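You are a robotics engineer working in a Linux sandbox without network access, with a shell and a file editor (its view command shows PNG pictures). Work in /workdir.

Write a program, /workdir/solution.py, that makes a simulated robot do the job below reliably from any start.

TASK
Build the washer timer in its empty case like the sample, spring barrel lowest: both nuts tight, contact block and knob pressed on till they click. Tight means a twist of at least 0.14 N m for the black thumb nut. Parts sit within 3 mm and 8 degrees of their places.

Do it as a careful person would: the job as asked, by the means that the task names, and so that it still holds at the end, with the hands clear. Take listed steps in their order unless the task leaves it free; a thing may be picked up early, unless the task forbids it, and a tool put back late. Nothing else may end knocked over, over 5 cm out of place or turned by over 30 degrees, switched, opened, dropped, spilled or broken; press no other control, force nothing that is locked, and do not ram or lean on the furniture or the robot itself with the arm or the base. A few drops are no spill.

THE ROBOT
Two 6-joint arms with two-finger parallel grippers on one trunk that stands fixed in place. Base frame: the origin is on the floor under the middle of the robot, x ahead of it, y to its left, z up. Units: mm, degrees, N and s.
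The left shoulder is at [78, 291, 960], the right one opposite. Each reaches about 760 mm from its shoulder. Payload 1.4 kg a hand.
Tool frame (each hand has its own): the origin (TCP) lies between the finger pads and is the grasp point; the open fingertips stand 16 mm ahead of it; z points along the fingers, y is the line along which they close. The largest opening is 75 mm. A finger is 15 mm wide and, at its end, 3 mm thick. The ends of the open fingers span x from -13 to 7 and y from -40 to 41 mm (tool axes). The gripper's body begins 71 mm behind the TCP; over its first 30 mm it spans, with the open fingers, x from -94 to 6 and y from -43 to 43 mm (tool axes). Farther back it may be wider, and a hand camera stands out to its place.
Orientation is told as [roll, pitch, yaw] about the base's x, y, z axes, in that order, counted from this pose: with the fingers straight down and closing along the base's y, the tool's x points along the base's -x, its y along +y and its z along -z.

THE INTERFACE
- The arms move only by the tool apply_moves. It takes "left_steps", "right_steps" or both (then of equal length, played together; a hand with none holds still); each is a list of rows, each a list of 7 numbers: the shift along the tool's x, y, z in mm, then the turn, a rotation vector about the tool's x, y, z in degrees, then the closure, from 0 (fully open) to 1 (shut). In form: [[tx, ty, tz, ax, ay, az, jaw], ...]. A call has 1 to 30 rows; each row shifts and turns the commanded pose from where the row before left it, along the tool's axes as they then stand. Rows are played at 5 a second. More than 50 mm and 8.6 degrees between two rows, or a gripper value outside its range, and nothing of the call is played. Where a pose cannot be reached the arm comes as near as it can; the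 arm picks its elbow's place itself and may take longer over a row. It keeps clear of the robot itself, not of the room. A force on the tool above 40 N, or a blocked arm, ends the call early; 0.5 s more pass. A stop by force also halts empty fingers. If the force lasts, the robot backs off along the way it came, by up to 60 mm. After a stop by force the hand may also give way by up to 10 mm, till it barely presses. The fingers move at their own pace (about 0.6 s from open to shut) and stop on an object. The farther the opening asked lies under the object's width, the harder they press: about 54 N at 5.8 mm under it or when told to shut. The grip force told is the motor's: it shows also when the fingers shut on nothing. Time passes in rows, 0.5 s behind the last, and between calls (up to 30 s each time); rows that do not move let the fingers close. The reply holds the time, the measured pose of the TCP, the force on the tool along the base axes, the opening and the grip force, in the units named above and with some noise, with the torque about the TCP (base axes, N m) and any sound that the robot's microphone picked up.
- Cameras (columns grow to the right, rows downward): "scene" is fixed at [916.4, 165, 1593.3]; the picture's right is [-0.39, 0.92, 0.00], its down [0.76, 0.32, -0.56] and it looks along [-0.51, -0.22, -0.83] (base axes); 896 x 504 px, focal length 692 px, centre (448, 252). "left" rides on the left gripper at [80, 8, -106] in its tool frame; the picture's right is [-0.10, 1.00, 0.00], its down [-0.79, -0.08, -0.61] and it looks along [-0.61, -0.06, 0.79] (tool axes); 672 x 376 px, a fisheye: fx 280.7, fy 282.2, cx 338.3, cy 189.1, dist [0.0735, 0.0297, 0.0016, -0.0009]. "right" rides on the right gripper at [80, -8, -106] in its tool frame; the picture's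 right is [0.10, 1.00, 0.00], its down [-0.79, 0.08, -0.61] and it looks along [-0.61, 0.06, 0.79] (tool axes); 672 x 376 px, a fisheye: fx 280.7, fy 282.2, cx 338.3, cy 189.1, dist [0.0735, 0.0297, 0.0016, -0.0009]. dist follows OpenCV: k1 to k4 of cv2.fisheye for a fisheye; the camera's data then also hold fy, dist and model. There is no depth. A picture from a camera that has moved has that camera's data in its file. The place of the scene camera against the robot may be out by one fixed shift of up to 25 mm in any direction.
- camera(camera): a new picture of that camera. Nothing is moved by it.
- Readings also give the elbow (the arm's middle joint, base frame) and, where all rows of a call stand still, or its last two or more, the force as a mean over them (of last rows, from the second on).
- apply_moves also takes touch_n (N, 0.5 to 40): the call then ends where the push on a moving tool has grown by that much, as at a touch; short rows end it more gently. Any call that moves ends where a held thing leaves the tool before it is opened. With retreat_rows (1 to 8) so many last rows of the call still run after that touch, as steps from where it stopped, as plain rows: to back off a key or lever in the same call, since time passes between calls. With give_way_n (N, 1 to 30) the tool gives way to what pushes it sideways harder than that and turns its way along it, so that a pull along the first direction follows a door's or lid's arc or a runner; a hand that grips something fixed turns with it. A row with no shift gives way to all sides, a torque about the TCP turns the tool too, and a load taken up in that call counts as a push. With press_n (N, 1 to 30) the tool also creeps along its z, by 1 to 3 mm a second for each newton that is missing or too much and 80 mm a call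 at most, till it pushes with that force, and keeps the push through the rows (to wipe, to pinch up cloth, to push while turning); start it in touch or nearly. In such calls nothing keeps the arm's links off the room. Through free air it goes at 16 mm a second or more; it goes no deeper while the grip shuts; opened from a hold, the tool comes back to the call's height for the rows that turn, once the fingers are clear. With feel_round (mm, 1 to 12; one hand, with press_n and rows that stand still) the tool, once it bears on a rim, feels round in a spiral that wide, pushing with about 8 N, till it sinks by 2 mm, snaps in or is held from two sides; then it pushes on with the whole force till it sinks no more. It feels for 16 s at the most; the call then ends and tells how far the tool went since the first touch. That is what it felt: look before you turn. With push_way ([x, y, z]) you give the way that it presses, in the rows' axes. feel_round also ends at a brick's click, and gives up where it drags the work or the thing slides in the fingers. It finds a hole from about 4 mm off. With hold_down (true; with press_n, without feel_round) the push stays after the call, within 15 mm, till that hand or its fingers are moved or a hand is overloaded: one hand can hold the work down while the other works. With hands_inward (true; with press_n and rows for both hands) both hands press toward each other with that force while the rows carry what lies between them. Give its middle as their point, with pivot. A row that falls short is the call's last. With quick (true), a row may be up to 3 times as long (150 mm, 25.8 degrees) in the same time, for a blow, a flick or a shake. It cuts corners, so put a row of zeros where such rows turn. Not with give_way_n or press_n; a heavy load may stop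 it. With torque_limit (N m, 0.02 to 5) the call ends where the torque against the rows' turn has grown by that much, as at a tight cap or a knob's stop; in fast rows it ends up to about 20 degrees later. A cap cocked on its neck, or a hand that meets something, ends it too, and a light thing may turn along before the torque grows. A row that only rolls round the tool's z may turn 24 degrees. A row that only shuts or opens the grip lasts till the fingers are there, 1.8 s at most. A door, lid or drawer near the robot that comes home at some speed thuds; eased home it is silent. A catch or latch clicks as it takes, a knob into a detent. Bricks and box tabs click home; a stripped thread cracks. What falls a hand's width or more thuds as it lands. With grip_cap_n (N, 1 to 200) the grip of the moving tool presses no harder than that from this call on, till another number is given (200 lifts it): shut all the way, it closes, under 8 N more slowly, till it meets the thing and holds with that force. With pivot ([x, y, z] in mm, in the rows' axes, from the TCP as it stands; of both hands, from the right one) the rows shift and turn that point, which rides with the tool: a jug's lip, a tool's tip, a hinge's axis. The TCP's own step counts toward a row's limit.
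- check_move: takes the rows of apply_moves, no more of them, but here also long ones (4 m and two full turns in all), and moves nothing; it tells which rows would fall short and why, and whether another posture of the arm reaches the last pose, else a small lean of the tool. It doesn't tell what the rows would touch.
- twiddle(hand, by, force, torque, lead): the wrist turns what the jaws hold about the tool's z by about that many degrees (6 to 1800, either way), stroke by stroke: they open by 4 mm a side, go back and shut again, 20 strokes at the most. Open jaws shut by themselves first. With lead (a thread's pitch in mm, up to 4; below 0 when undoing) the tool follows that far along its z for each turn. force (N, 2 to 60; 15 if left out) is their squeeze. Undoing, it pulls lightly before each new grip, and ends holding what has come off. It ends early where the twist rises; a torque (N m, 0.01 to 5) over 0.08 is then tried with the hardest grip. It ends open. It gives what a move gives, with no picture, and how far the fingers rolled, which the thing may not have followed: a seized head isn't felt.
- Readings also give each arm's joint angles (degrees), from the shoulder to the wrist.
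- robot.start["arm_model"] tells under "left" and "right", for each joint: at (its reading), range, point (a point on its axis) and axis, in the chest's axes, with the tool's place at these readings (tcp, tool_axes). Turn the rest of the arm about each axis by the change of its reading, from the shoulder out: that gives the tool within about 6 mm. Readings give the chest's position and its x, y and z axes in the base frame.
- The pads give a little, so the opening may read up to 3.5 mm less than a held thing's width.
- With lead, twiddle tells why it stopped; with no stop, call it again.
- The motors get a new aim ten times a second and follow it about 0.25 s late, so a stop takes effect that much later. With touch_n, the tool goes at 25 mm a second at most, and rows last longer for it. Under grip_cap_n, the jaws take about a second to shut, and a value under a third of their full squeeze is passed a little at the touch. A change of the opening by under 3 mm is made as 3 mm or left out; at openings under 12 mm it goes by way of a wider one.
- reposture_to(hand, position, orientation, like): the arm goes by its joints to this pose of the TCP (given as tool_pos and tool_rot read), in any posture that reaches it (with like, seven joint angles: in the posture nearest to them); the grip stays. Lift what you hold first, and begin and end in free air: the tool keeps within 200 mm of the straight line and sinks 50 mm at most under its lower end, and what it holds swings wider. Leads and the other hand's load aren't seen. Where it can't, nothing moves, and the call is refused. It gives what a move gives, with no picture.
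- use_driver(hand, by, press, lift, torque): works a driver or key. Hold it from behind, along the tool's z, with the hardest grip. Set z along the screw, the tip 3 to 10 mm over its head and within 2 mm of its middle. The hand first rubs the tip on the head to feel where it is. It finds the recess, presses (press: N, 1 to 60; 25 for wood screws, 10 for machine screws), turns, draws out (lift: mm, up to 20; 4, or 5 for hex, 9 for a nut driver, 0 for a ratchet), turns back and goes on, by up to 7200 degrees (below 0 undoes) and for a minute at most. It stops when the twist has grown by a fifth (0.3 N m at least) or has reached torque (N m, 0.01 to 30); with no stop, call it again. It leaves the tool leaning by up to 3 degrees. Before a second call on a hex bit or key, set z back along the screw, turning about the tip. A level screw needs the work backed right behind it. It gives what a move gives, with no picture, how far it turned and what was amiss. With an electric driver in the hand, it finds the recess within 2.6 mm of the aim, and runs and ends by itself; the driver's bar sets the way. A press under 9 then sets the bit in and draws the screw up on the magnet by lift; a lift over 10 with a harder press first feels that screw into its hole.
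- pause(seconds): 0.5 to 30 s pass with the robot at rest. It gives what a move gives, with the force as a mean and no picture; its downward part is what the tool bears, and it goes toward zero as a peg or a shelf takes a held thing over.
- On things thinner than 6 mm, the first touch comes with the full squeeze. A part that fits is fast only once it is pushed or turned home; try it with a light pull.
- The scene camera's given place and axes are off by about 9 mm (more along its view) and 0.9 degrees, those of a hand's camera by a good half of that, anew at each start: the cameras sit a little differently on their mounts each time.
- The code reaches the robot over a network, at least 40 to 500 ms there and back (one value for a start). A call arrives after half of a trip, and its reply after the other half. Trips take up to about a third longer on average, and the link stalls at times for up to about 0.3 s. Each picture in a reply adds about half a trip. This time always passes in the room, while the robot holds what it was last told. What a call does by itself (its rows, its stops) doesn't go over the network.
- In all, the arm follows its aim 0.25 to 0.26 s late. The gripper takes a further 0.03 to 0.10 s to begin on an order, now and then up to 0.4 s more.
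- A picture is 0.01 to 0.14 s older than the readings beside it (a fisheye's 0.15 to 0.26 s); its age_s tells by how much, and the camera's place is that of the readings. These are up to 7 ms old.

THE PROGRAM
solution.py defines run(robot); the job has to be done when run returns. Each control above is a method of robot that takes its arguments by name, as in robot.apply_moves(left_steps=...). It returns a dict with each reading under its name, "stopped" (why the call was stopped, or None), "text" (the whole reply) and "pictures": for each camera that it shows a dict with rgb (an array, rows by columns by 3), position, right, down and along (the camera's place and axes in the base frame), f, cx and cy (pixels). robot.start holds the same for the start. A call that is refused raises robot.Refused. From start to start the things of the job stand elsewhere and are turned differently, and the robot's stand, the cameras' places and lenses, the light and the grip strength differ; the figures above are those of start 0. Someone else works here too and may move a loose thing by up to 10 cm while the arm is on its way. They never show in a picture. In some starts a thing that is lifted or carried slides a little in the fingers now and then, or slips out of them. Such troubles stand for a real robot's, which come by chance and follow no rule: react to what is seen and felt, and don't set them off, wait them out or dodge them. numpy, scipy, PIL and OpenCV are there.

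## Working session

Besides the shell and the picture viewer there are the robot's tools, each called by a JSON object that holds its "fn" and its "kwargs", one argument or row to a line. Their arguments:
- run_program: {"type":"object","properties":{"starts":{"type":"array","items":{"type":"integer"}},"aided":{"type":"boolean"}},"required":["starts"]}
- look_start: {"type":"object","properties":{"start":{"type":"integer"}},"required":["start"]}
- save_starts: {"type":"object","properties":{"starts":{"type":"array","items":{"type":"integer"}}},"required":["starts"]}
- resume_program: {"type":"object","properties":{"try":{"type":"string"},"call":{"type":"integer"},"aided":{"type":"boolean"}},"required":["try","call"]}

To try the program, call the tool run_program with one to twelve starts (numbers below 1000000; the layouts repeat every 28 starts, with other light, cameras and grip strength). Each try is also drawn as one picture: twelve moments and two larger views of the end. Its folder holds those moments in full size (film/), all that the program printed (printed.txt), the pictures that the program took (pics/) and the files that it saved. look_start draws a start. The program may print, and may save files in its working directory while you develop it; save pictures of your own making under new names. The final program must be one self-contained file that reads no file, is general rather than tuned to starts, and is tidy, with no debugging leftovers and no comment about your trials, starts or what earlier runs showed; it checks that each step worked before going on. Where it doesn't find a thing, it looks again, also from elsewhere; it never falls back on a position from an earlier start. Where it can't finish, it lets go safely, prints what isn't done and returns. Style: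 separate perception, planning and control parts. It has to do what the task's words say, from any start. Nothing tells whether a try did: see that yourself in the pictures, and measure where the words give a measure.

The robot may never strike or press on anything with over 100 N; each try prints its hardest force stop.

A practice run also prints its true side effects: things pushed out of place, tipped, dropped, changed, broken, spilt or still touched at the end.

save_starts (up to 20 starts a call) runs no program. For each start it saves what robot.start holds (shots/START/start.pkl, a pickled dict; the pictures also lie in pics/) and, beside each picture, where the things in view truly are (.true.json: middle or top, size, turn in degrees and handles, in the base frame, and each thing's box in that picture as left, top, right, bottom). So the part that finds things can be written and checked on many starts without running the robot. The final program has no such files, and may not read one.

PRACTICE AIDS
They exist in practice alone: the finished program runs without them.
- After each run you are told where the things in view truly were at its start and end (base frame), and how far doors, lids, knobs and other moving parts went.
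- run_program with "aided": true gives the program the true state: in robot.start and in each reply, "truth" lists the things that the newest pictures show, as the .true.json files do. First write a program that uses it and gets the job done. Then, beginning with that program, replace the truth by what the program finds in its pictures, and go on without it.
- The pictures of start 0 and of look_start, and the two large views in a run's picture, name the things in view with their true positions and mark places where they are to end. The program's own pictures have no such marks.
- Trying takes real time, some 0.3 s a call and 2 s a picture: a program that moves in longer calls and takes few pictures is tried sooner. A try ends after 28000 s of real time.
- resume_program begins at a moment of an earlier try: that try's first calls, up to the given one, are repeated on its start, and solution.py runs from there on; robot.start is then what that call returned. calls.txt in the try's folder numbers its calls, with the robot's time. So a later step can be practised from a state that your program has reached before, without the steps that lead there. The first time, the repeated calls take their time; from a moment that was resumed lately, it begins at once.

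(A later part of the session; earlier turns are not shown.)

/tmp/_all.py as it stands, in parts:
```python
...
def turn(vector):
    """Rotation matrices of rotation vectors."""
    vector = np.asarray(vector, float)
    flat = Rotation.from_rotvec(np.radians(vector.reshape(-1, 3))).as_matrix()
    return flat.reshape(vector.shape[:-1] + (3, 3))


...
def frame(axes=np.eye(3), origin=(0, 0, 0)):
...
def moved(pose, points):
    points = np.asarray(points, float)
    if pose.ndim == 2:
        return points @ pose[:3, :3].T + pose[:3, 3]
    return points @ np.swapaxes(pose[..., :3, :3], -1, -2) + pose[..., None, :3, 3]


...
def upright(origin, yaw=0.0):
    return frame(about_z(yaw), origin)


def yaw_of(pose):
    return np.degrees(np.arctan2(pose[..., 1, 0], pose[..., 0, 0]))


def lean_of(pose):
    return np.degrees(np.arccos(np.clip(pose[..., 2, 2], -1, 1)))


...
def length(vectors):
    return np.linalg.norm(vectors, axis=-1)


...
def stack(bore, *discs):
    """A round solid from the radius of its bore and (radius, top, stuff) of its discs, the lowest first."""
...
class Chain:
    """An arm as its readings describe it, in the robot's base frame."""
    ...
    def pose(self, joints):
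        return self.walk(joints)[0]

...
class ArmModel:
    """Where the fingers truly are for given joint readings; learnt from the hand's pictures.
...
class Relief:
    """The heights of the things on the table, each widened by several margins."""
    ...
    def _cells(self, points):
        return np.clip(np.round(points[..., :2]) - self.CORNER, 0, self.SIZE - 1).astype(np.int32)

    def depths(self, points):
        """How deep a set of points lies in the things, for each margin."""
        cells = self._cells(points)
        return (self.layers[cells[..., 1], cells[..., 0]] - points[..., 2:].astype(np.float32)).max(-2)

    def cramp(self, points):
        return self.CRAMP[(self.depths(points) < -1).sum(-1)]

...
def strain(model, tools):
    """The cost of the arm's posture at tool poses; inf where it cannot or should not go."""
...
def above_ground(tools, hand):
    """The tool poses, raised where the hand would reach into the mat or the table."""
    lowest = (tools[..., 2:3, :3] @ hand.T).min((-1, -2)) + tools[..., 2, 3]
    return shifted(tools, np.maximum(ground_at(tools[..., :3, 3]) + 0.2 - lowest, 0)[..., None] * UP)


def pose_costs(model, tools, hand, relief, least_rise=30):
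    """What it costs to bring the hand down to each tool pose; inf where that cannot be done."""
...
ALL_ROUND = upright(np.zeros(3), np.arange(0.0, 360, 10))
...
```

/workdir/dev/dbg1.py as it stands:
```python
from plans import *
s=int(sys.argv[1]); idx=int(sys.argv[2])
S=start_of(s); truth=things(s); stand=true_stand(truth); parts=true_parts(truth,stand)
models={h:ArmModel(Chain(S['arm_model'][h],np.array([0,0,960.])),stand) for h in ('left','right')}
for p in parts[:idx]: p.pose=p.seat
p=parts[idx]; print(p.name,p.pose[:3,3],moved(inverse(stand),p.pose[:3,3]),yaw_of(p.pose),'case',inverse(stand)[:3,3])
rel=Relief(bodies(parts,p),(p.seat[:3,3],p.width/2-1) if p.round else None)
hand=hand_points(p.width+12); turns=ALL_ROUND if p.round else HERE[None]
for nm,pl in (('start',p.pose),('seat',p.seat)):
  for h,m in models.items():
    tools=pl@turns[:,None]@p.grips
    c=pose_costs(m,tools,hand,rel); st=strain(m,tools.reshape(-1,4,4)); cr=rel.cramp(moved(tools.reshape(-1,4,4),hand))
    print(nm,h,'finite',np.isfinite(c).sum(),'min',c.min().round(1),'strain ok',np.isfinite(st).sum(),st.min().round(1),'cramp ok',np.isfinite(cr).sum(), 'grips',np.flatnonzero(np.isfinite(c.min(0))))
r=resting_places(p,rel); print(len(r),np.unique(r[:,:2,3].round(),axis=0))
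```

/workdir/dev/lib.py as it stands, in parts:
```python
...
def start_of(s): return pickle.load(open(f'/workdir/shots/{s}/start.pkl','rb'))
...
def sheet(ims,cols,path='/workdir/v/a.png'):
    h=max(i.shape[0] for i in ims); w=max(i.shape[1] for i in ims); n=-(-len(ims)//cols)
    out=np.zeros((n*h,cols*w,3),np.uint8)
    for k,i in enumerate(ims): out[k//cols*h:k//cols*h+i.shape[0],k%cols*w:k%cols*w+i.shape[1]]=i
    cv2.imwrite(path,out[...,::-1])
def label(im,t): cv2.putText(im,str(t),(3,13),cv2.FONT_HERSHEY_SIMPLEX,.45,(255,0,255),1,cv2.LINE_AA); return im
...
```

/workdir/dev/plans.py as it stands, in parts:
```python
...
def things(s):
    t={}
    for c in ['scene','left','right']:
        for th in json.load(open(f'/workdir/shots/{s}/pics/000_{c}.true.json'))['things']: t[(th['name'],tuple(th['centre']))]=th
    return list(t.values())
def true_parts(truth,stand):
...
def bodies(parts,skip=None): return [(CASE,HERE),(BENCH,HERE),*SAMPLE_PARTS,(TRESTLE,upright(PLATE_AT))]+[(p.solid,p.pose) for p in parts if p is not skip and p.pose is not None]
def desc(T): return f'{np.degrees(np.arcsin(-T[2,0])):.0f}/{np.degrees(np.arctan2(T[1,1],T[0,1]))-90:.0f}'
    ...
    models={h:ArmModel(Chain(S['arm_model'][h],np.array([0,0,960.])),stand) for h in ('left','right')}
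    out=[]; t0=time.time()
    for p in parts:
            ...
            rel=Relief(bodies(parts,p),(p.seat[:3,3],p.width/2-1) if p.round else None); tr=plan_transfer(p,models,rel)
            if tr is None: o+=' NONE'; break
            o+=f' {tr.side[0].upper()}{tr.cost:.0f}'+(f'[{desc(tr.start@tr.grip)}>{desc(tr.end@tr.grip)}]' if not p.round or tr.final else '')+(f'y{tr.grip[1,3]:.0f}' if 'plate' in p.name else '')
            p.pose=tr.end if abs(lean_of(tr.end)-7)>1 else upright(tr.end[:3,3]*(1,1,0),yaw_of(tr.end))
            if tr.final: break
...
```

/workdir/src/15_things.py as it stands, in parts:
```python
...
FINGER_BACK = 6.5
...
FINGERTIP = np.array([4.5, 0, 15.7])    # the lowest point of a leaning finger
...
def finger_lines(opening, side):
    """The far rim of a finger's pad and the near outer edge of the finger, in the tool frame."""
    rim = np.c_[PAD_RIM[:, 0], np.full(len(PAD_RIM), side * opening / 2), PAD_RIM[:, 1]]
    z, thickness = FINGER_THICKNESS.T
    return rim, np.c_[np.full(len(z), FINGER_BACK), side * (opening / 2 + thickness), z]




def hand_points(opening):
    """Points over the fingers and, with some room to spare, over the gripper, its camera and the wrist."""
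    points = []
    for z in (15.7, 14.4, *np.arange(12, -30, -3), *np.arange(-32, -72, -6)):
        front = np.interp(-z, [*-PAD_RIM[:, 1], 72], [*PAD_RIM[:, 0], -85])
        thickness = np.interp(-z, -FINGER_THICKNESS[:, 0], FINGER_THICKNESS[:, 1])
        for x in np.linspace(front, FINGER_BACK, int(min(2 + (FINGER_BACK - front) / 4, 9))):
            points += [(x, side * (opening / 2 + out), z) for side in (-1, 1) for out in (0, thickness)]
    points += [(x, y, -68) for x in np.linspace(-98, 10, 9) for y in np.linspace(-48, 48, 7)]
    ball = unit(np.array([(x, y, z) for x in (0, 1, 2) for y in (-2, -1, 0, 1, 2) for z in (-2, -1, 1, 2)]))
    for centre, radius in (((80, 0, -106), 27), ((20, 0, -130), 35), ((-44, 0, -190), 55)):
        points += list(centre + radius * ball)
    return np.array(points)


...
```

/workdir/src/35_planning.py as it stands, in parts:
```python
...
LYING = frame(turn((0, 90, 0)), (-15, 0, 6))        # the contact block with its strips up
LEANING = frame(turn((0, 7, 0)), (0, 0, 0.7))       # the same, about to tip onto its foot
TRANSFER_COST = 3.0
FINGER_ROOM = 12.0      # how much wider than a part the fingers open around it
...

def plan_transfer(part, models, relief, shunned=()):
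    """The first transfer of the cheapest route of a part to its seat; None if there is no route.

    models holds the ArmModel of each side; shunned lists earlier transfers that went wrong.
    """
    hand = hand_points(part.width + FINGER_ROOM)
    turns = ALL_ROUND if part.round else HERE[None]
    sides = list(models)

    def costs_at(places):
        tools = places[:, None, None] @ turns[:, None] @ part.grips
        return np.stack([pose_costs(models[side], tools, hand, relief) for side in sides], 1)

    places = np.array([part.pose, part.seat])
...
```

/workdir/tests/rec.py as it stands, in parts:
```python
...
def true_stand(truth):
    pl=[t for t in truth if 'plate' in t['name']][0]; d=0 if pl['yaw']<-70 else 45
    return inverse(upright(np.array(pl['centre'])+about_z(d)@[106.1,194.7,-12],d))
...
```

```bash
cd /workdir/dev; cat >> dbg1.py <<'EOF'
tools=r[:,None,None]@turns[:,None]@p.grips
for h,m in models.items():
    c=pose_costs(m,tools,hand,rel); st=strain(m,above_ground(tools.reshape(-1,4,4),hand)).reshape(c.shape); cr=rel.cramp(moved(above_ground(tools.reshape(-1,4,4),hand),hand)).reshape(c.shape)
    up=(above_ground(tools,hand)-tools)[...,2,3]
    print(h,'finite',np.isfinite(c).any((0,1)).nonzero()[0]); print(' strain',np.isfinite(st).any((0,1)).nonzero()[0][:80],'\n cramp',np.isfinite(cr).any((0,1)).nonzero()[0][:80]); print(up[0,0,:12])
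print(np.c_[r[:,:2,3],yaw_of(r)].round().tolist())
EOF
python3 dbg1.py 0 7
```

```text
top plate [-106.1 -194.7   10. ] [ 651. -247.  748.] -5.81353709964777e-16 case [588.35 -34.3  738.  ]
start left finite 0 min inf strain ok 0 inf cramp ok 144 grips []
start right finite 22 min 0.8 strain ok 24 0.1 cramp ok 144 grips [10 11 21 22 23 33 34 35 43 44 45 46 47 57 58 59 66 67 68 69 70 71]
seat left finite 24 min 0.3 strain ok 26 0.0 cramp ok 138 grips [10 11 21 22 23 32 33 34 35 43 44 45 46 47 55 56 57 58 59 67 68 69 70 71]
seat right finite 1 min 3.1 strain ok 2 1.0 cramp ok 138 grips [71]
36 [[-140.  130.]
 [-140.  210.]
 [-110.   90.]
 [-110.  170.]
 [ -80.  130.]
 [ -70.  200.]
 [ -30.  230.]
 [  40.  210.]]
left finite [  0   1   2   3   4   5   6  12  13  14  15  16  17  18  24  25  26  27  28  29  30  36  37  38  39  40  41  42  48  49  50  51  52  53  54  60  61  62  63  64  65  66  72  73  74  75  76  77  78
  84  85  86  87  88  89  90  96  97  98  99 100 101 102 108 109 110 111 112 113 114 120 121 122 123 124 125 126 132 133 134 135 136 137 138]
 strain [ 0  1  2  3  4  5  6  7  8  9 10 11 12 13 14 15 16 17 18 19 20 21 22 23 24 25 26 27 28 29 30 31 32 33 34 35 36 37 38 39 40 41 42 43 44 45 46 47 48 49 50 51 52 53 54 55 56 57 58 59 60 61 62 63 64 65
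 66 67 68 69 70 71 72 73 74 75 76 77 78 79] 
 cramp [ 0  1  2  3  4  5  6  7  8  9 10 11 12 13 14 15 16 17 18 19 20 21 22 23 24 25 26 27 28 29 30 31 32 33 34 35 36 37 38 39 40 41 42 43 44 45 46 47 48 49 50 51 52 53 54 55 56 57 58 59 60 61 62 63 64 65
 66 67 68 69 70 71 72 73 74 75 76 77 78 79]
[2.75 2.73 2.7  2.87 3.05 3.22 3.38 3.55 3.7  3.85 3.99 4.11]
right finite [  0   1   2   3   4   5   6  12  13  14  15  16  17  18  24  25  26  27  28  29  30  36  37  38  39  40  41  42  48  49  50  51  52  53  54  60  61  62  63  64  65  66  72  73  74  75  76  77  78
  84  85  86  87  88  89  90  96  97  98  99 100 101 102 108 109 110 111 112 113 114 120 121 122 123 124 125 126 132 133 134 135 136 137 138]
 strain [ 0  1  2  3  4  5  6  7  8  9 10 11 12 13 14 15 16 17 18 19 20 21 22 23 24 25 26 27 28 29 30 31 32 33 34 35 36 37 38 39 40 41 42 43 44 45 46 47 48 49 50 51 52 53 54 55 56 57 58 59 60 61 62 63 64 65
 66 67 68 69 70 71 72 73 74 75 76 77 78 79] 
 cramp [ 0  1  2  3  4  5  6  7  8  9 10 11 12 13 14 15 16 17 18 19 20 21 22 23 24 25 26 27 28 29 30 31 32 33 34 35 36 37 38 39 40 41 42 43 44 45 46 47 48 49 50 51 52 53 54 55 56 57 58 59 60 61 62 63 64 65
 66 67 68 69 70 71 72 73 74 75 76 77 78 79]
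[2.75 2.73 2.7  2.87 3.05 3.22 3.38 3.55 3.7  3.85 3.99 4.11]
[[-110.0, 90.0, 0.0], [-110.0, 90.0, 20.0], [-110.0, 90.0, 160.0], [-110.0, 90.0, 180.0], [-110.0, 90.0, -160.0], [-110.0, 90.0, -20.0], [-140.0, 130.0, 0.0], [-140.0, 130.0, 180.0], [-80.0, 130.0, 80.0], [-80.0, 130.0, 160.0], [-80.0, 130.0, -100.0], [-80.0, 130.0, -20.0], [-110.0, 170.0, 0.0], [-110.0, 170.0, 20.0], [-110.0, 170.0, 160.0], [-110.0, 170.0, 180.0], [-110.0, 170.0, -160.0], [-110.0, 170.0, -20.0], [-70.0, 200.0, 0.0], [-70.0, 200.0, 120.0], [-70.0, 200.0, 140.0], [-70.0, 200.0, 160.0], [-70.0, 200.0, 180.0], [-70.0, 200.0, -60.0], [-70.0, 200.0, -40.0], [-70.0, 200.0, -20.0], [-140.0, 210.0, 0.0], [-140.0, 210.0, 180.0], [40.0, 210.0, 0.0], [40.0, 210.0, 180.0], [-30.0, 230.0, 80.0], [-30.0, 230.0, 100.0], [-30.0, 230.0, 120.0], [-30.0, 230.0, -100.0], [-30.0, 230.0, -80.0], [-30.0, 230.0, -60.0]]
```

```bash
cd /workdir; ls runs; ls runs/012*/film | head -20
```

```text
003_start8
004_start8
005_start0
005_start17
005_start24
005_start8
006_start17
006_start8
007_start8
008_start8
009_start17
010_start24
011_start17
012_start17
013_start17
014_start17
015_start17
016_start17
00_0s.png
01_19s.png
02_30s.png
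03_47s.png
04_79s.png
05_91s.png
06_124s.png
07_139s.png
08_165s.png
09_217s.png
10_242s.png
11_293s.png
```

View /workdir/runs/012_start17/film/09_217s.png

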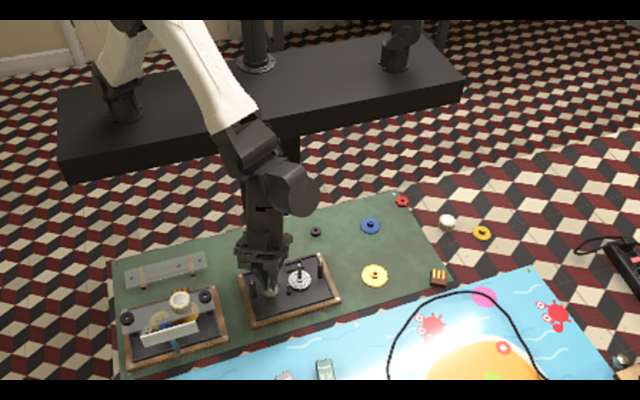

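```bash
cd /workdir/dev; cat > m1.py <<'EOF'
from lib import *
ims=[]
for s in map(int,sys.argv[1:]):
    im=start_of(s)['pictures']['scene']['rgb']; ims.append(label(cv2.resize(im,(660,371),interpolation=cv2.INTER_AREA),s))
sheet(ims,3)
EOF
python3 m1.py 1 5 8 14 15 21 23 25 26
```

```text
(no output)
```

View /workdir/v/a.png

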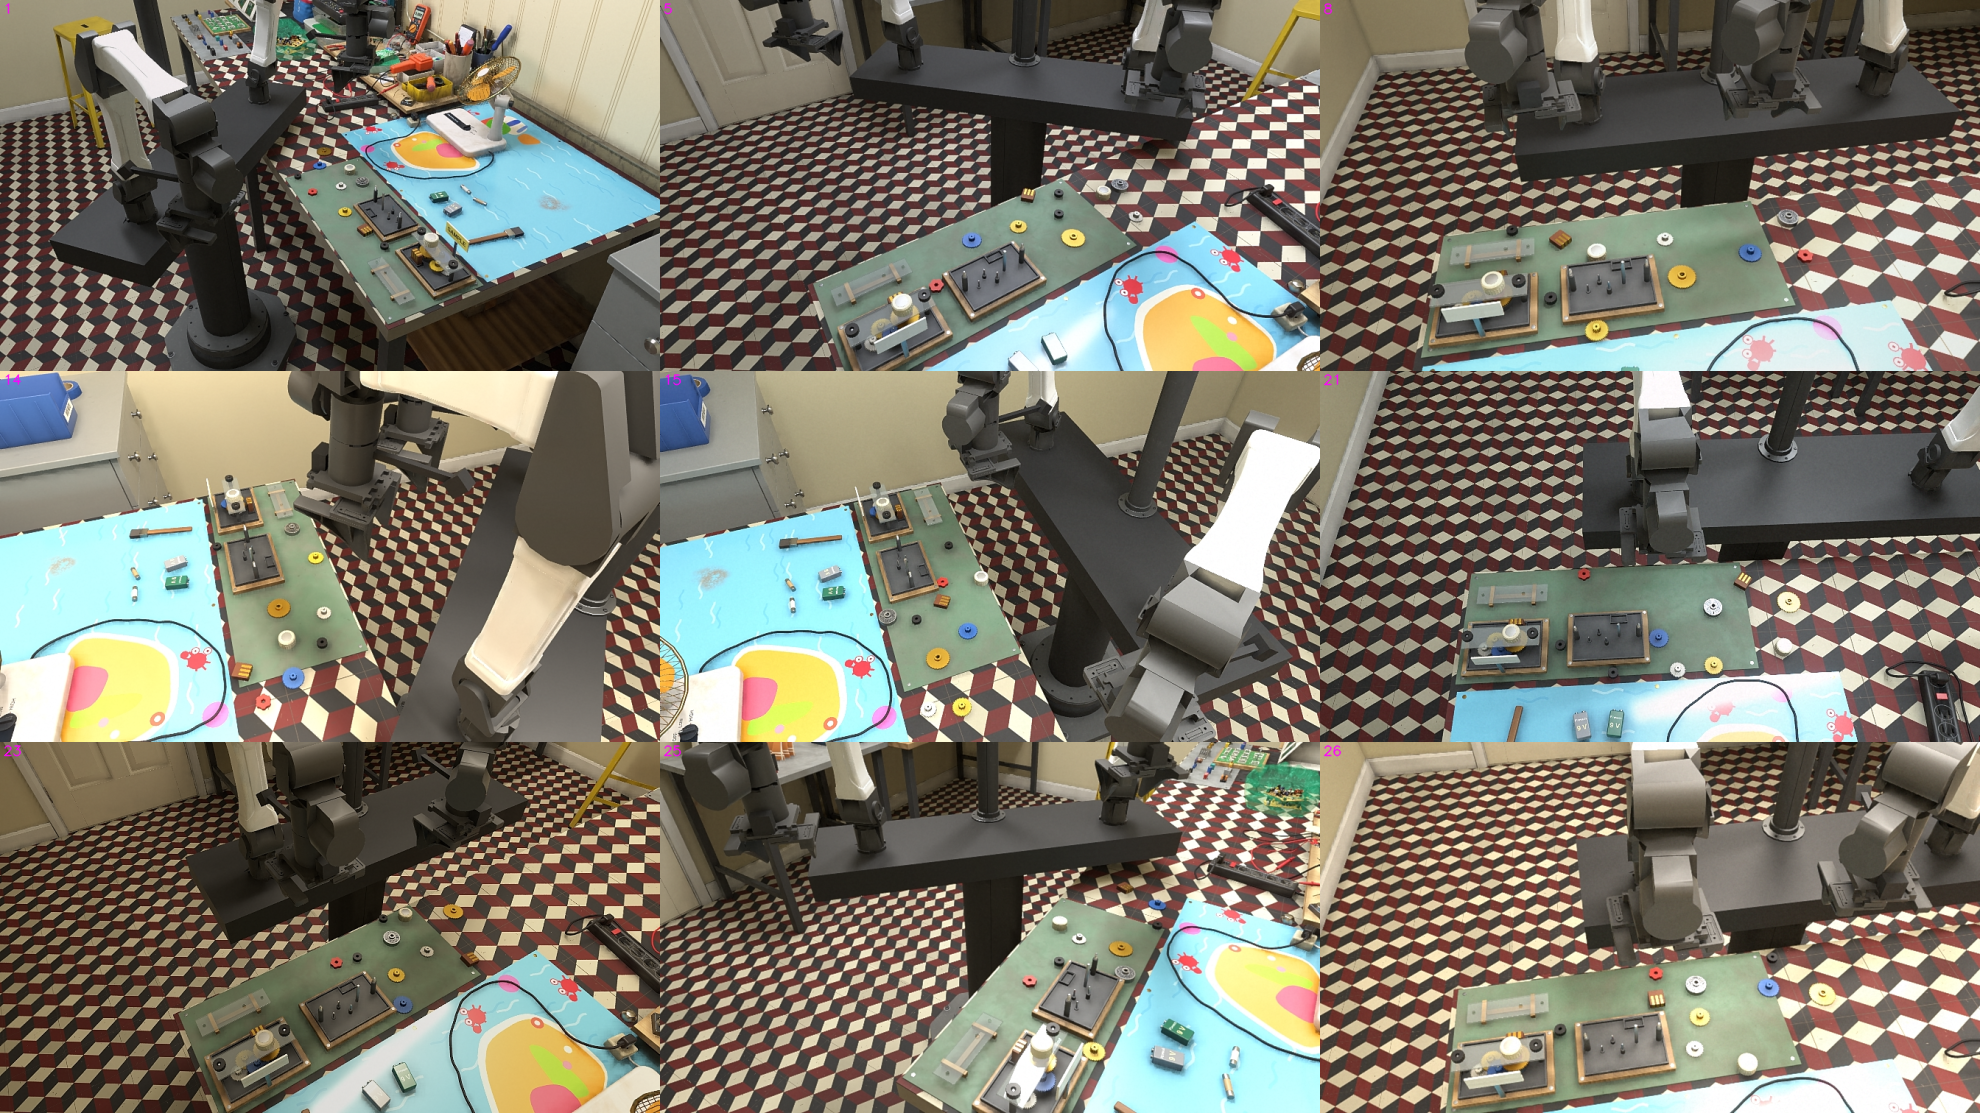

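```bash
cd /workdir; python3 - <<'EOF'
import re
p='src/15_things.py'; s=open(p).read()
s=s.replace('''    return rim, np.c_[np.full(len(z), FINGER_BACK), side * (opening / 2 + thickness), z]




def hand_points''','''    return rim, np.c_[np.full(len(z), FINGER_BACK), side * (opening / 2 + thickness), z]


def hand_points''')
s=s.replace('''        for x in np.linspace(front, FINGER_BACK, int(min(2 + (FINGER_BACK - front) / 4, 9))):''','''        back = FINGER_BACK if z < 14 else FINGERTIP[0] + 15.7 - z
        for x in np.linspace(front, back, int(min(2 + (back - front) / 4, 9))):''')
s=s.replace("for centre, radius in (((80, 0, -106), 27),","for centre, radius in (((80, 0, -106), 24),")
open(p,'w').write(s)
p='src/35_planning.py'; s=open(p).read()
s=s.replace("LEANING = frame(turn((0, 7, 0)), (0, 0, 0.7))","LEANING = frame(turn((0, 12, 0)), (0, 0, 1.3))")
s=s.replace("def plan_transfer(part, models, relief, shunned=()):","def plan_transfer(part, models, relief, shunned=(), room=FINGER_ROOM):").replace("hand_points(part.width + FINGER_ROOM)","hand_points(part.width + room)")
open(p,'w').write(s)
p='dev/plans.py'; s=open(p).read()
s=s.replace("abs(lean_of(tr.end)-7)>1","abs(lean_of(tr.end)-12)>1").replace("    out=[]; t0","    parts.insert(9,parts.pop(6))\n    out=[]; t0")
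s=s.replace("if tr is None: o+=' NONE'; break","if tr is None: o+=' tight'; tr=plan_transfer(p,models,rel,room=5)\n            if tr is None: o+=' NONE'; break")
open(p,'w').write(s)
EOF
cd dev; export OMP_NUM_THREADS=1; (python3 plans.py $(seq 0 13) > /tmp/p1.txt &  python3 plans.py $(seq 14 27) > /tmp/p2.txt; wait); cat /tmp/p1.txt /tmp/p2.txt | sed 's/sprin/B/;s/white/W/;s/yello/Y/;s/blue /U/;s/brass/S/;s/switc/C/;s/top p/P/;s/thumb/N/g;s/conta/K/;s/ | /|/g'
```

```text
0 [588. -34.] 8s B R4[30/18>30/-10]|W R8[40/18>40/-60]|Y R5[35/16>35/-20]|U R8[45/10>45/30]|S R4[30/-9>30/-20]|C R4[30/2>30/-10]|P R10[25/-75>25/-55]y64 L5[35/-70>35/-90]y26|N R5[35/-23>35/-20]|N R6[35/-69>35/-10]|K L12[10/-114>10/-100] R9[-40/80>50/0]|knob R4[30/-4>30/-40]
1 [553.   2.] 9s B L4[20/-68>20/-80]|W L5[35/-74>35/-80]|Y R5[30/-12>30/-10]|U L6[30/-29>30/-70]|S L4[25/-124>25/-80]|C L4[25/-93>25/-80]|P R8[20/-90>20/-90]y63 L4[30/-90>30/-90]y5|N R4[30/22>30/-20]|N R4[30/35>30/-10]|K tight NONE|knob L4[25/-66>25/-80]
2 [553. 143.] 7s B L3[10/-57>10/-60]|W L5[30/-80>30/-80]|Y L4[20/35>20/-60]|U L4[15/-61>15/-90]|S L3[10/-56>10/-60]|C L4[25/-28>25/-60]|P L7[45/-90>45/-90]y27|N L4[25/-73>25/-70]|N L3[10/-77>10/-60]|K tight NONE|knob L3[15/-42>15/-60]
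3 [552. 141.] 6s B L3[10/-55>10/-60]|W L5[30/-40>30/-80]|Y L4[20/-125>20/-60]|U L4[15/-54>15/-90]|S L3[10/-56>10/-60]|C L3[10/-76>10/-60]|P L7[45/-89>45/-90]y27|N L4[25/-46>25/-70]|N L4[25/-5>25/-60]|K L12[10/-32>10/-80] L9[50/-80>-40/-180]|knob L3[10/-64>10/-60]
4 [588. 108.] 8s B L3[20/-53>20/-60]|W L5[35/-67>35/-70]|Y L5[25/-77>25/-60]|U L6[25/-31>25/-60]|S L3[20/-57>20/-60]|C L3[20/4>20/-60]|P L10[45/-75>45/-75]y67 L4[25/-90>25/-90]y4|N L5[35/-78>35/-70]|N tight NONE|K L12[10/-30>10/-100] R9[-40/-100>50/0]|knob L3[20/-39>20/-60]
5 [624.  72.] 9s B L4[30/-110>30/-70]|W L7[40/-64>40/-70]|Y L7[35/-72>35/-70]|U L10[35/-79>35/-60]|S L4[30/-56>30/-70]|C tight NONE|P R14[45/-75>45/-15]y67 L5[35/-30>35/-90]y6|N L7[45/-65>45/-70]|N L4[25/-72>25/-60]|K L12[10/-46>10/-60] R9[-40/-240>50/0]|knob L4[30/-15>30/-70]
6 [588.  37.] 11s B L4[25/-66>25/-70]|W L6[40/-97>40/-70]|Y R6[40/-0>40/-10]|U L6[30/-81>30/-70]|S L4[25/-61>25/-70]|C L4[25/-72>25/-70]|P R9[35/-75>35/-15]y66 L4[30/-30>30/-90]y5|N L6[45/-83>45/-70]|N tight NONE|K R15[30/-33>30/-260] R9[-40/-260>50/0]|knob L4[25/-69>25/-70]
7 [518.  37.] 8s B L3[15/-67>15/-70]|W L5[30/-159>30/-80]|Y L4[20/-78>20/-60]|U R6[35/29>35/30]|S L3[15/-57>15/-70]|C L3[15/-46>15/-70]|P R6[10/-90>10/-90]y62 L3[20/-90>20/-90]y3|N R4[30/-22>30/-10]|N L3[10/-93>10/-70]|K tight NONE|knob L3[15/-80>15/-70]
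8 [ 392. -290.] 9s B R3[10/62>10/20]|W R4[10/26>10/-260]|Y R4[10/2>10/-100]|U R4[10/42>10/-100]|S R3[10/23>10/-10]|C R3[10/48>10/10]|P R3[10/-90>10/-90]y2|N R3[10/-111>10/-10]|N R8[20/-90>20/10]|K R14[10/41>10/40] R11[-30/40>48/40] R5[30/40>30/0]|knob R3[10/12>10/40]
9 [550.  72.] 5s B L3[15/-152>15/-70]|W L5[30/4>30/-80]|Y L8[40/-19>40/-30]|U L5[20/-82>20/-80]|S L3[15/-62>15/-70]|C L3[15/-52>15/-70]|P R8[25/-86>25/-70]y64 L3[20/-70>20/-90]y3|N L5[35/-59>35/-70]|N L3[10/-54>10/-70]|K L10[-40/-159>50/0]|knob L3[15/-69>15/-70]
10 [553. -69.] 9s B R3[20/-31>20/-10]|W R6[35/21>35/-70]|Y R4[20/7>20/-10]|U R6[35/6>35/30]|S R3[20/2>20/-20]|C R3[20/-52>20/-20]|P R7[35/-90>35/-90]y6|N R4[25/11>25/-30]|N R3[20/-1>20/-10]|K L12[10/9>10/-100] R9[-40/80>50/0]|knob R5[30/-4>30/-40]
11 [482.   2.] 5s B L3[10/-102>10/-80]|W L5[30/-74>30/-80]|Y R4[15/8>15/-10]|U L4[15/-82>15/-90]|S L3[10/-64>10/-80]|C R4[25/31>25/-10]|P R5[25/-90>25/-90]y4|N R3[20/-9>20/-20]|N L3[10/-82>10/-80]|K L10[-40/-158>50/0]|knob L3[10/-54>10/-80]
12 [553. -69.] 7s B R3[20/-15>20/-10]|W R6[35/17>35/-70]|Y R4[20/18>20/-10]|U R6[35/-36>35/30]|S R5[35/-4>35/-20]|C R3[20/5>20/-20]|P R7[35/-90>35/-90]y6|N R4[25/-44>25/-30]|N R3[20/10>20/-10]|K L13[10/-185>10/-100] R9[-40/80>50/0]|knob R3[20/1>20/-40]
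13 [553.  72.] 5s B L3[15/-36>15/-70]|W L5[30/-82>30/-80]|Y L4[25/-1>25/-60]|U L6[25/-36>25/-60]|S L3[15/-56>15/-70]|C L4[15/-81>15/-70]|P R8[25/-75>25/5]y64 L3[20/-10>20/-90]y3|N L5[35/-76>35/-70]|N L4[30/-90>30/-70]|K L10[50/-22>-40/-180]|knob L3[20/-94>20/-70]
14 [588. 108.] 6s B L4[30/-81>30/-70]|W L5[35/-70>35/-70]|Y L5[25/-77>25/-60]|U L6[25/-44>25/-60]|S L3[20/-59>20/-60]|C L3[20/-31>20/-60]|P L10[45/-75>45/-75]y67 L4[25/-90>25/-90]y4|N L5[35/-98>35/-70]|N tight NONE|K L9[50/-28>-40/-180]|knob L3[20/-53>20/-60]
15 [492. -90.] 5s B L4[25/-30>25/-60]|W L6[40/-10>40/-70]|Y L5[35/-6>35/-30]|U R4[25/53>25/40]|S L4[25/-20>25/-50]|C L5[30/-5>30/-50]|P R3[10/90>10/90]y-2|N R4[25/38>25/20]|N R3[15/24>15/30]|K R9[-40/-215>50/0]|knob R3[10/49>10/40]
16 [482.   2.] 8s B L3[20/-23>20/-80]|W L5[30/-72>30/-80]|Y R5[20/-78>20/-10]|U R6[30/24>30/40]|S L3[10/-78>10/-80]|C R3[15/-4>15/-10]|P R5[25/-90>25/-90]y4|N R3[20/-6>20/-20]|N L3[10/-91>10/-80]|K L16[-25/17>-25/-80] R9[-40/-260>50/0]|knob L3[10/-79>10/-80]
17 [492. -90.] 5s B R3[10/22>10/20]|W R4[10/40>10/-260]|Y L5[35/1>35/-30]|U R4[25/48>25/40]|S L4[25/-30>25/-50]|C L4[25/-22>25/-40]|P R3[10/90>10/90]y-2|N R3[10/36>10/20]|N R3[15/47>15/30]|K L12[40/-31>-38/-100] R5[30/80>30/0]|knob L4[25/-11>25/-40]
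18 [482.   2.] 9s B L3[10/-92>10/-80]|W R5[30/25>30/-80]|Y R4[15/14>15/-10]|U L4[15/-75>15/-90]|S L3[10/-65>10/-80]|C R3[15/15>15/-10]|P R5[25/-90>25/-90]y4|N R3[20/14>20/-20]|N R5[30/1>30/0]|K R12[10/22>10/80] R9[-40/80>50/0]|knob L3[15/-89>15/-80]
19 [492. -90.] 5s B R3[10/44>10/20]|W L6[40/-2>40/-70]|Y R5[30/45>30/-10]|U R4[25/31>25/40]|S L4[25/-16>25/-50]|C R4[10/-260>10/20]|P R3[10/90>10/90]y-2|N R3[10/37>10/20]|N R3[15/49>15/30]|K R9[-40/-85>50/0]|knob L4[25/-6>25/-40]
20 [ 588. -104.] 10s B R4[25/13>25/-10]|W R6[35/-17>35/-70]|Y R4[25/-14>25/-10]|U R7[40/-30>40/30]|S R4[25/-16>25/-20]|C R4[25/-5>25/-10]|P R8[45/-90>45/-90]y7|N R4[30/-1>30/-30]|N tight NONE|K R13[10/-97>10/-260] R9[-40/-80>50/0]|knob R4[25/23>25/-40]
21 [ 342. -390.] 7s B R3[10/27>10/-30]|W R4[-0/-103>-0/-110]|Y R4[10/19>10/-90]|U R4[10/72>10/-90]|S R3[10/56>10/-10]|C R3[5/-79>5/-10]|P R3[10/-90>10/-90]y2|N tight NONE|N R3[10/3>10/-10]|K tight NONE|knob R3[10/39>10/-40]
22 [553.  73.] 5s B L4[30/-47>30/-70]|W L5[30/-61>30/-80]|Y L4[25/-45>25/-60]|U L6[25/-68>25/-60]|S L4[-0/-99>-0/-180]|C L3[15/-61>15/-70]|P R8[25/-75>25/-15]y64 L3[20/-30>20/-90]y3|N L5[35/-158>35/-70]|N L3[10/-85>10/-70]|K L10[50/-21>-40/-180]|knob L3[15/-32>15/-70]
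23 [ 392. -290.] 4s B R3[10/40>10/20]|W R4[10/36>10/-260]|Y R4[10/29>10/-100]|U R4[10/65>10/-100]|S R3[10/60>10/-10]|C R3[10/14>10/10]|P R3[10/-90>10/-90]y2|N R3[10/53>10/-10]|N R3[10/27>10/10]|K L12[45/-91>-33/-140] R5[30/40>30/0]|knob R3[10/54>10/40]
24 [ 392. -290.] 5s B R3[15/45>15/10]|W R4[10/22>10/-260]|Y R4[10/56>10/-100]|U R4[10/37>10/-100]|S R3[10/23>10/-10]|C R3[10/23>10/10]|P R3[10/-90>10/-90]y2|N R3[10/75>10/-10]|N R3[10/10>10/10]|K L12[-25/56>53/-60] R6[30/-60>30/0]|knob R3[10/59>10/40]
25 [518.  37.] 7s B L3[15/-70>15/-70]|W L5[30/-77>30/-80]|Y L6[40/-81>40/-30]|U L5[20/-128>20/-80]|S L3[15/-67>15/-70]|C L3[15/-81>15/-70]|P R6[10/-90>10/-90]y62 L3[20/-90>20/-90]y3|N L4[30/-52>30/-80]|N L3[5/-178>5/-70]|K L9[-40/-25>50/0]|knob L3[15/-90>15/-70]
26 [ 344. -390.] 6s B R3[5/43>5/-30]|W R4[-0/-249>-0/-110]|Y R4[10/14>10/-90]|U R4[10/44>10/-90]|S R3[10/48>10/-10]|C L8 R3[10/10>10/-10]|P R3[10/-89>10/-90]y2|N R3[10/71>10/-30]|N R4[10/-43>10/-10]|K tight NONE|knob R3[10/19>10/-40]
27 [553.   2.] 6s B L4[20/-73>20/-80]|W L5[35/-82>35/-80]|Y R5[30/3>30/-10]|U L6[30/-59>30/-70]|S L4[20/-36>20/-80]|C L4[25/-86>25/-80]|P R8[20/-90>20/-70]y63 L4[30/-70>30/-90]y5|N R4[30/3>30/-20]|N R4[25/-25>25/-10]|K R9[-40/-82>50/0]|knob L4[25/-96>25/-80]
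```

```bash
cd /workdir/dev; cat > dbg3.py <<'EOF'
from plans import *
for s,idx in ((4,9),(6,9),(14,9),(20,9),(21,8),(5,5),(8,9),(26,9)):
    S=start_of(s); truth=things(s); stand=true_stand(truth); parts=true_parts(truth,stand)
    models={h:ArmModel(Chain(S['arm_model'][h],np.array([0,0,960.])),stand) for h in ('left','right')}
    p=parts[idx]; o=f'{s} {p.name} {p.pose[:3,3].round()}'
    for stage in (0,7):
      for q in parts[:min(stage,idx)]: q.pose=q.seat
      rel=Relief(bodies(parts,p))
      for room in (12,8,5):
        hand=hand_points(p.width+room); tools=p.pose@ALL_ROUND[:,None]@p.grips
        c=np.stack([pose_costs(m,tools,hand,rel) for m in models.values()]); k=np.unravel_index(c.argmin(),c.shape)
        o+=f' | {c.min():.1f}'+(f' {"LR"[k[0]]}{desc(tools[k[1:]])}' if np.isfinite(c.min()) else '')
    print(o)
EOF
python3 dbg3.py
```

```text
4 thumb nut [-13. -99.   0.] | inf | inf | inf | inf | inf | inf
6 thumb nut [69. 25.  0.] | inf | inf | inf | inf | inf | inf
14 thumb nut [ 72. -74.   0.] | inf | inf | inf | inf | inf | inf
20 thumb nut [-30. -91.   0.] | inf | inf | inf | inf | inf | inf
21 thumb nut [ 10. -94.   0.] | 2.3 R20/-98 | 2.5 R25/-88 | 2.3 R20/-98 | 2.3 R20/-98 | 2.5 R25/-88 | 2.3 R20/-98
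5 switch cam [-41. -97.   0.] | inf | inf | inf | inf | inf | inf
8 thumb nut [  6. -98.   0.] | 0.9 R15/90 | 0.9 R15/90 | 1.5 R20/90 | 0.9 R15/90 | 0.9 R15/90 | 1.5 R20/90
26 thumb nut [ -50. -105.    0.] | 0.2 R20/-63 | 0.0 R15/-53 | 0.2 R20/-63 | 0.2 R20/-63 | 0.0 R15/-53 | 0.2 R20/-63
```

```bash
cd /workdir/dev; cat > dbg4.py <<'EOF'
from plans import *
for s,idx in ((4,9),(6,9),(14,9),(20,9),(5,5)):
    S=start_of(s); truth=things(s); stand=true_stand(truth); parts=true_parts(truth,stand)
    models={h:ArmModel(Chain(S['arm_model'][h],np.array([0,0,960.])),stand) for h in ('left','right')}
    p=parts[idx]; p.pose=upright(p.pose[:3,3]); print(f'{s} {p.name} {p.pose[:3,3].round(1)}', [(q.name[:5],q.pose[:2,3].round().tolist()) for q in parts if q is not p and length(q.pose[:2,3]-p.pose[:2,3])<110])
    rel=Relief(bodies(parts,p))
    hand=hand_points(p.width+5); tools=p.pose@upright(np.zeros(3),np.arange(-120,61,5.))[:,None]@p.grips
    D=rel.depths(moved(above_ground(tools,hand),hand))[...,0]
    for h,m in models.items():
        st=strain(m,tools); ok=np.isfinite(st)
        if ok.any():
            for k in np.argsort(np.where(ok,D,99).ravel())[:3]:
                k=np.unravel_index(k,D.shape); pts=moved(tools[k],hand); c=rel._cells(pts); d=rel.layers[c[:,1],c[:,0],0]-pts[:,2]
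                print('  ',h,desc(tools[k]),'strain %.1f depth %.1f'%(st[k],D[k]),pts[d.argmax()].round(),hand[d.argmax()].round())
EOF
python3 dbg4.py
```

```text
4 thumb nut [-12.8 -98.5   0. ] []
   left 40/-80 strain 0.7 depth 0.0 [ -6. -63.  53.] [ -2.  12. -44.]
   left 45/-40 strain 0.7 depth 1.4 [ -9. -79.  11.] [ 6. 17.  3.]
   left 45/-45 strain 0.2 depth 1.4 [ -7. -79.  11.] [ 6. 17.  3.]
   right 45/-5 strain 3.3 depth 1.4 [-21. -80.  11.] [ 6. 17.  3.]
   right 45/-15 strain 2.1 depth 3.6 [-16. -80.   8.] [ 6. 17.  6.]
   right 45/-10 strain 2.4 depth 3.6 [-17. -80.   8.] [ 6. 17.  6.]
6 thumb nut [68.6 25.2  0. ] [('sprin', [39.0, 121.0])]
   left 40/-10 strain 1.1 depth 0.6 [57. 15. 11.] [  6. -12.   3.]
   left 45/-5 strain 1.7 depth 1.4 [57.  9. 11.] [  6. -17.   3.]
   left 35/-15 strain 1.5 depth 2.2 [57. 11. 10.] [  6. -17.   6.]
14 thumb nut [ 72.1 -74.5   0. ] []
   left 45/-50 strain 0.2 depth 5.9 [-29.  31.  15.] [100. -10. -96.]
   left 45/-60 strain 0.0 depth 7.8 [ 57. -79.   4.] [  6. -16.  12.]
   left 45/-40 strain 1.3 depth 7.9 [-40.  20.  13.] [101.   0. -95.]
20 thumb nut [-29.7 -91.5   0. ] [('conta', [-92.0, -72.0])]
   right 30/-75 strain 0.3 depth 1.6 [-15. -80.  10.] [ 6. 17.  6.]
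   right 40/-75 strain 0.3 depth 2.9 [-15. -80.   9.] [ 6. 17.  6.]
   right 45/-70 strain 0.3 depth 3.6 [-21. -80.   8.] [ 6. 12.  6.]
5 switch cam [-41.  -97.1   0. ] []
   right 45/-45 strain 2.9 depth 7.2 [-32. -80.   5.] [ 6. 19.  9.]
   right 45/-40 strain 1.2 depth 7.2 [-33. -79.   5.] [ 6. 19.  9.]
   right 45/-30 strain 0.2 depth 9.3 [-35. -79.   3.] [ 6. 18. 12.]
```

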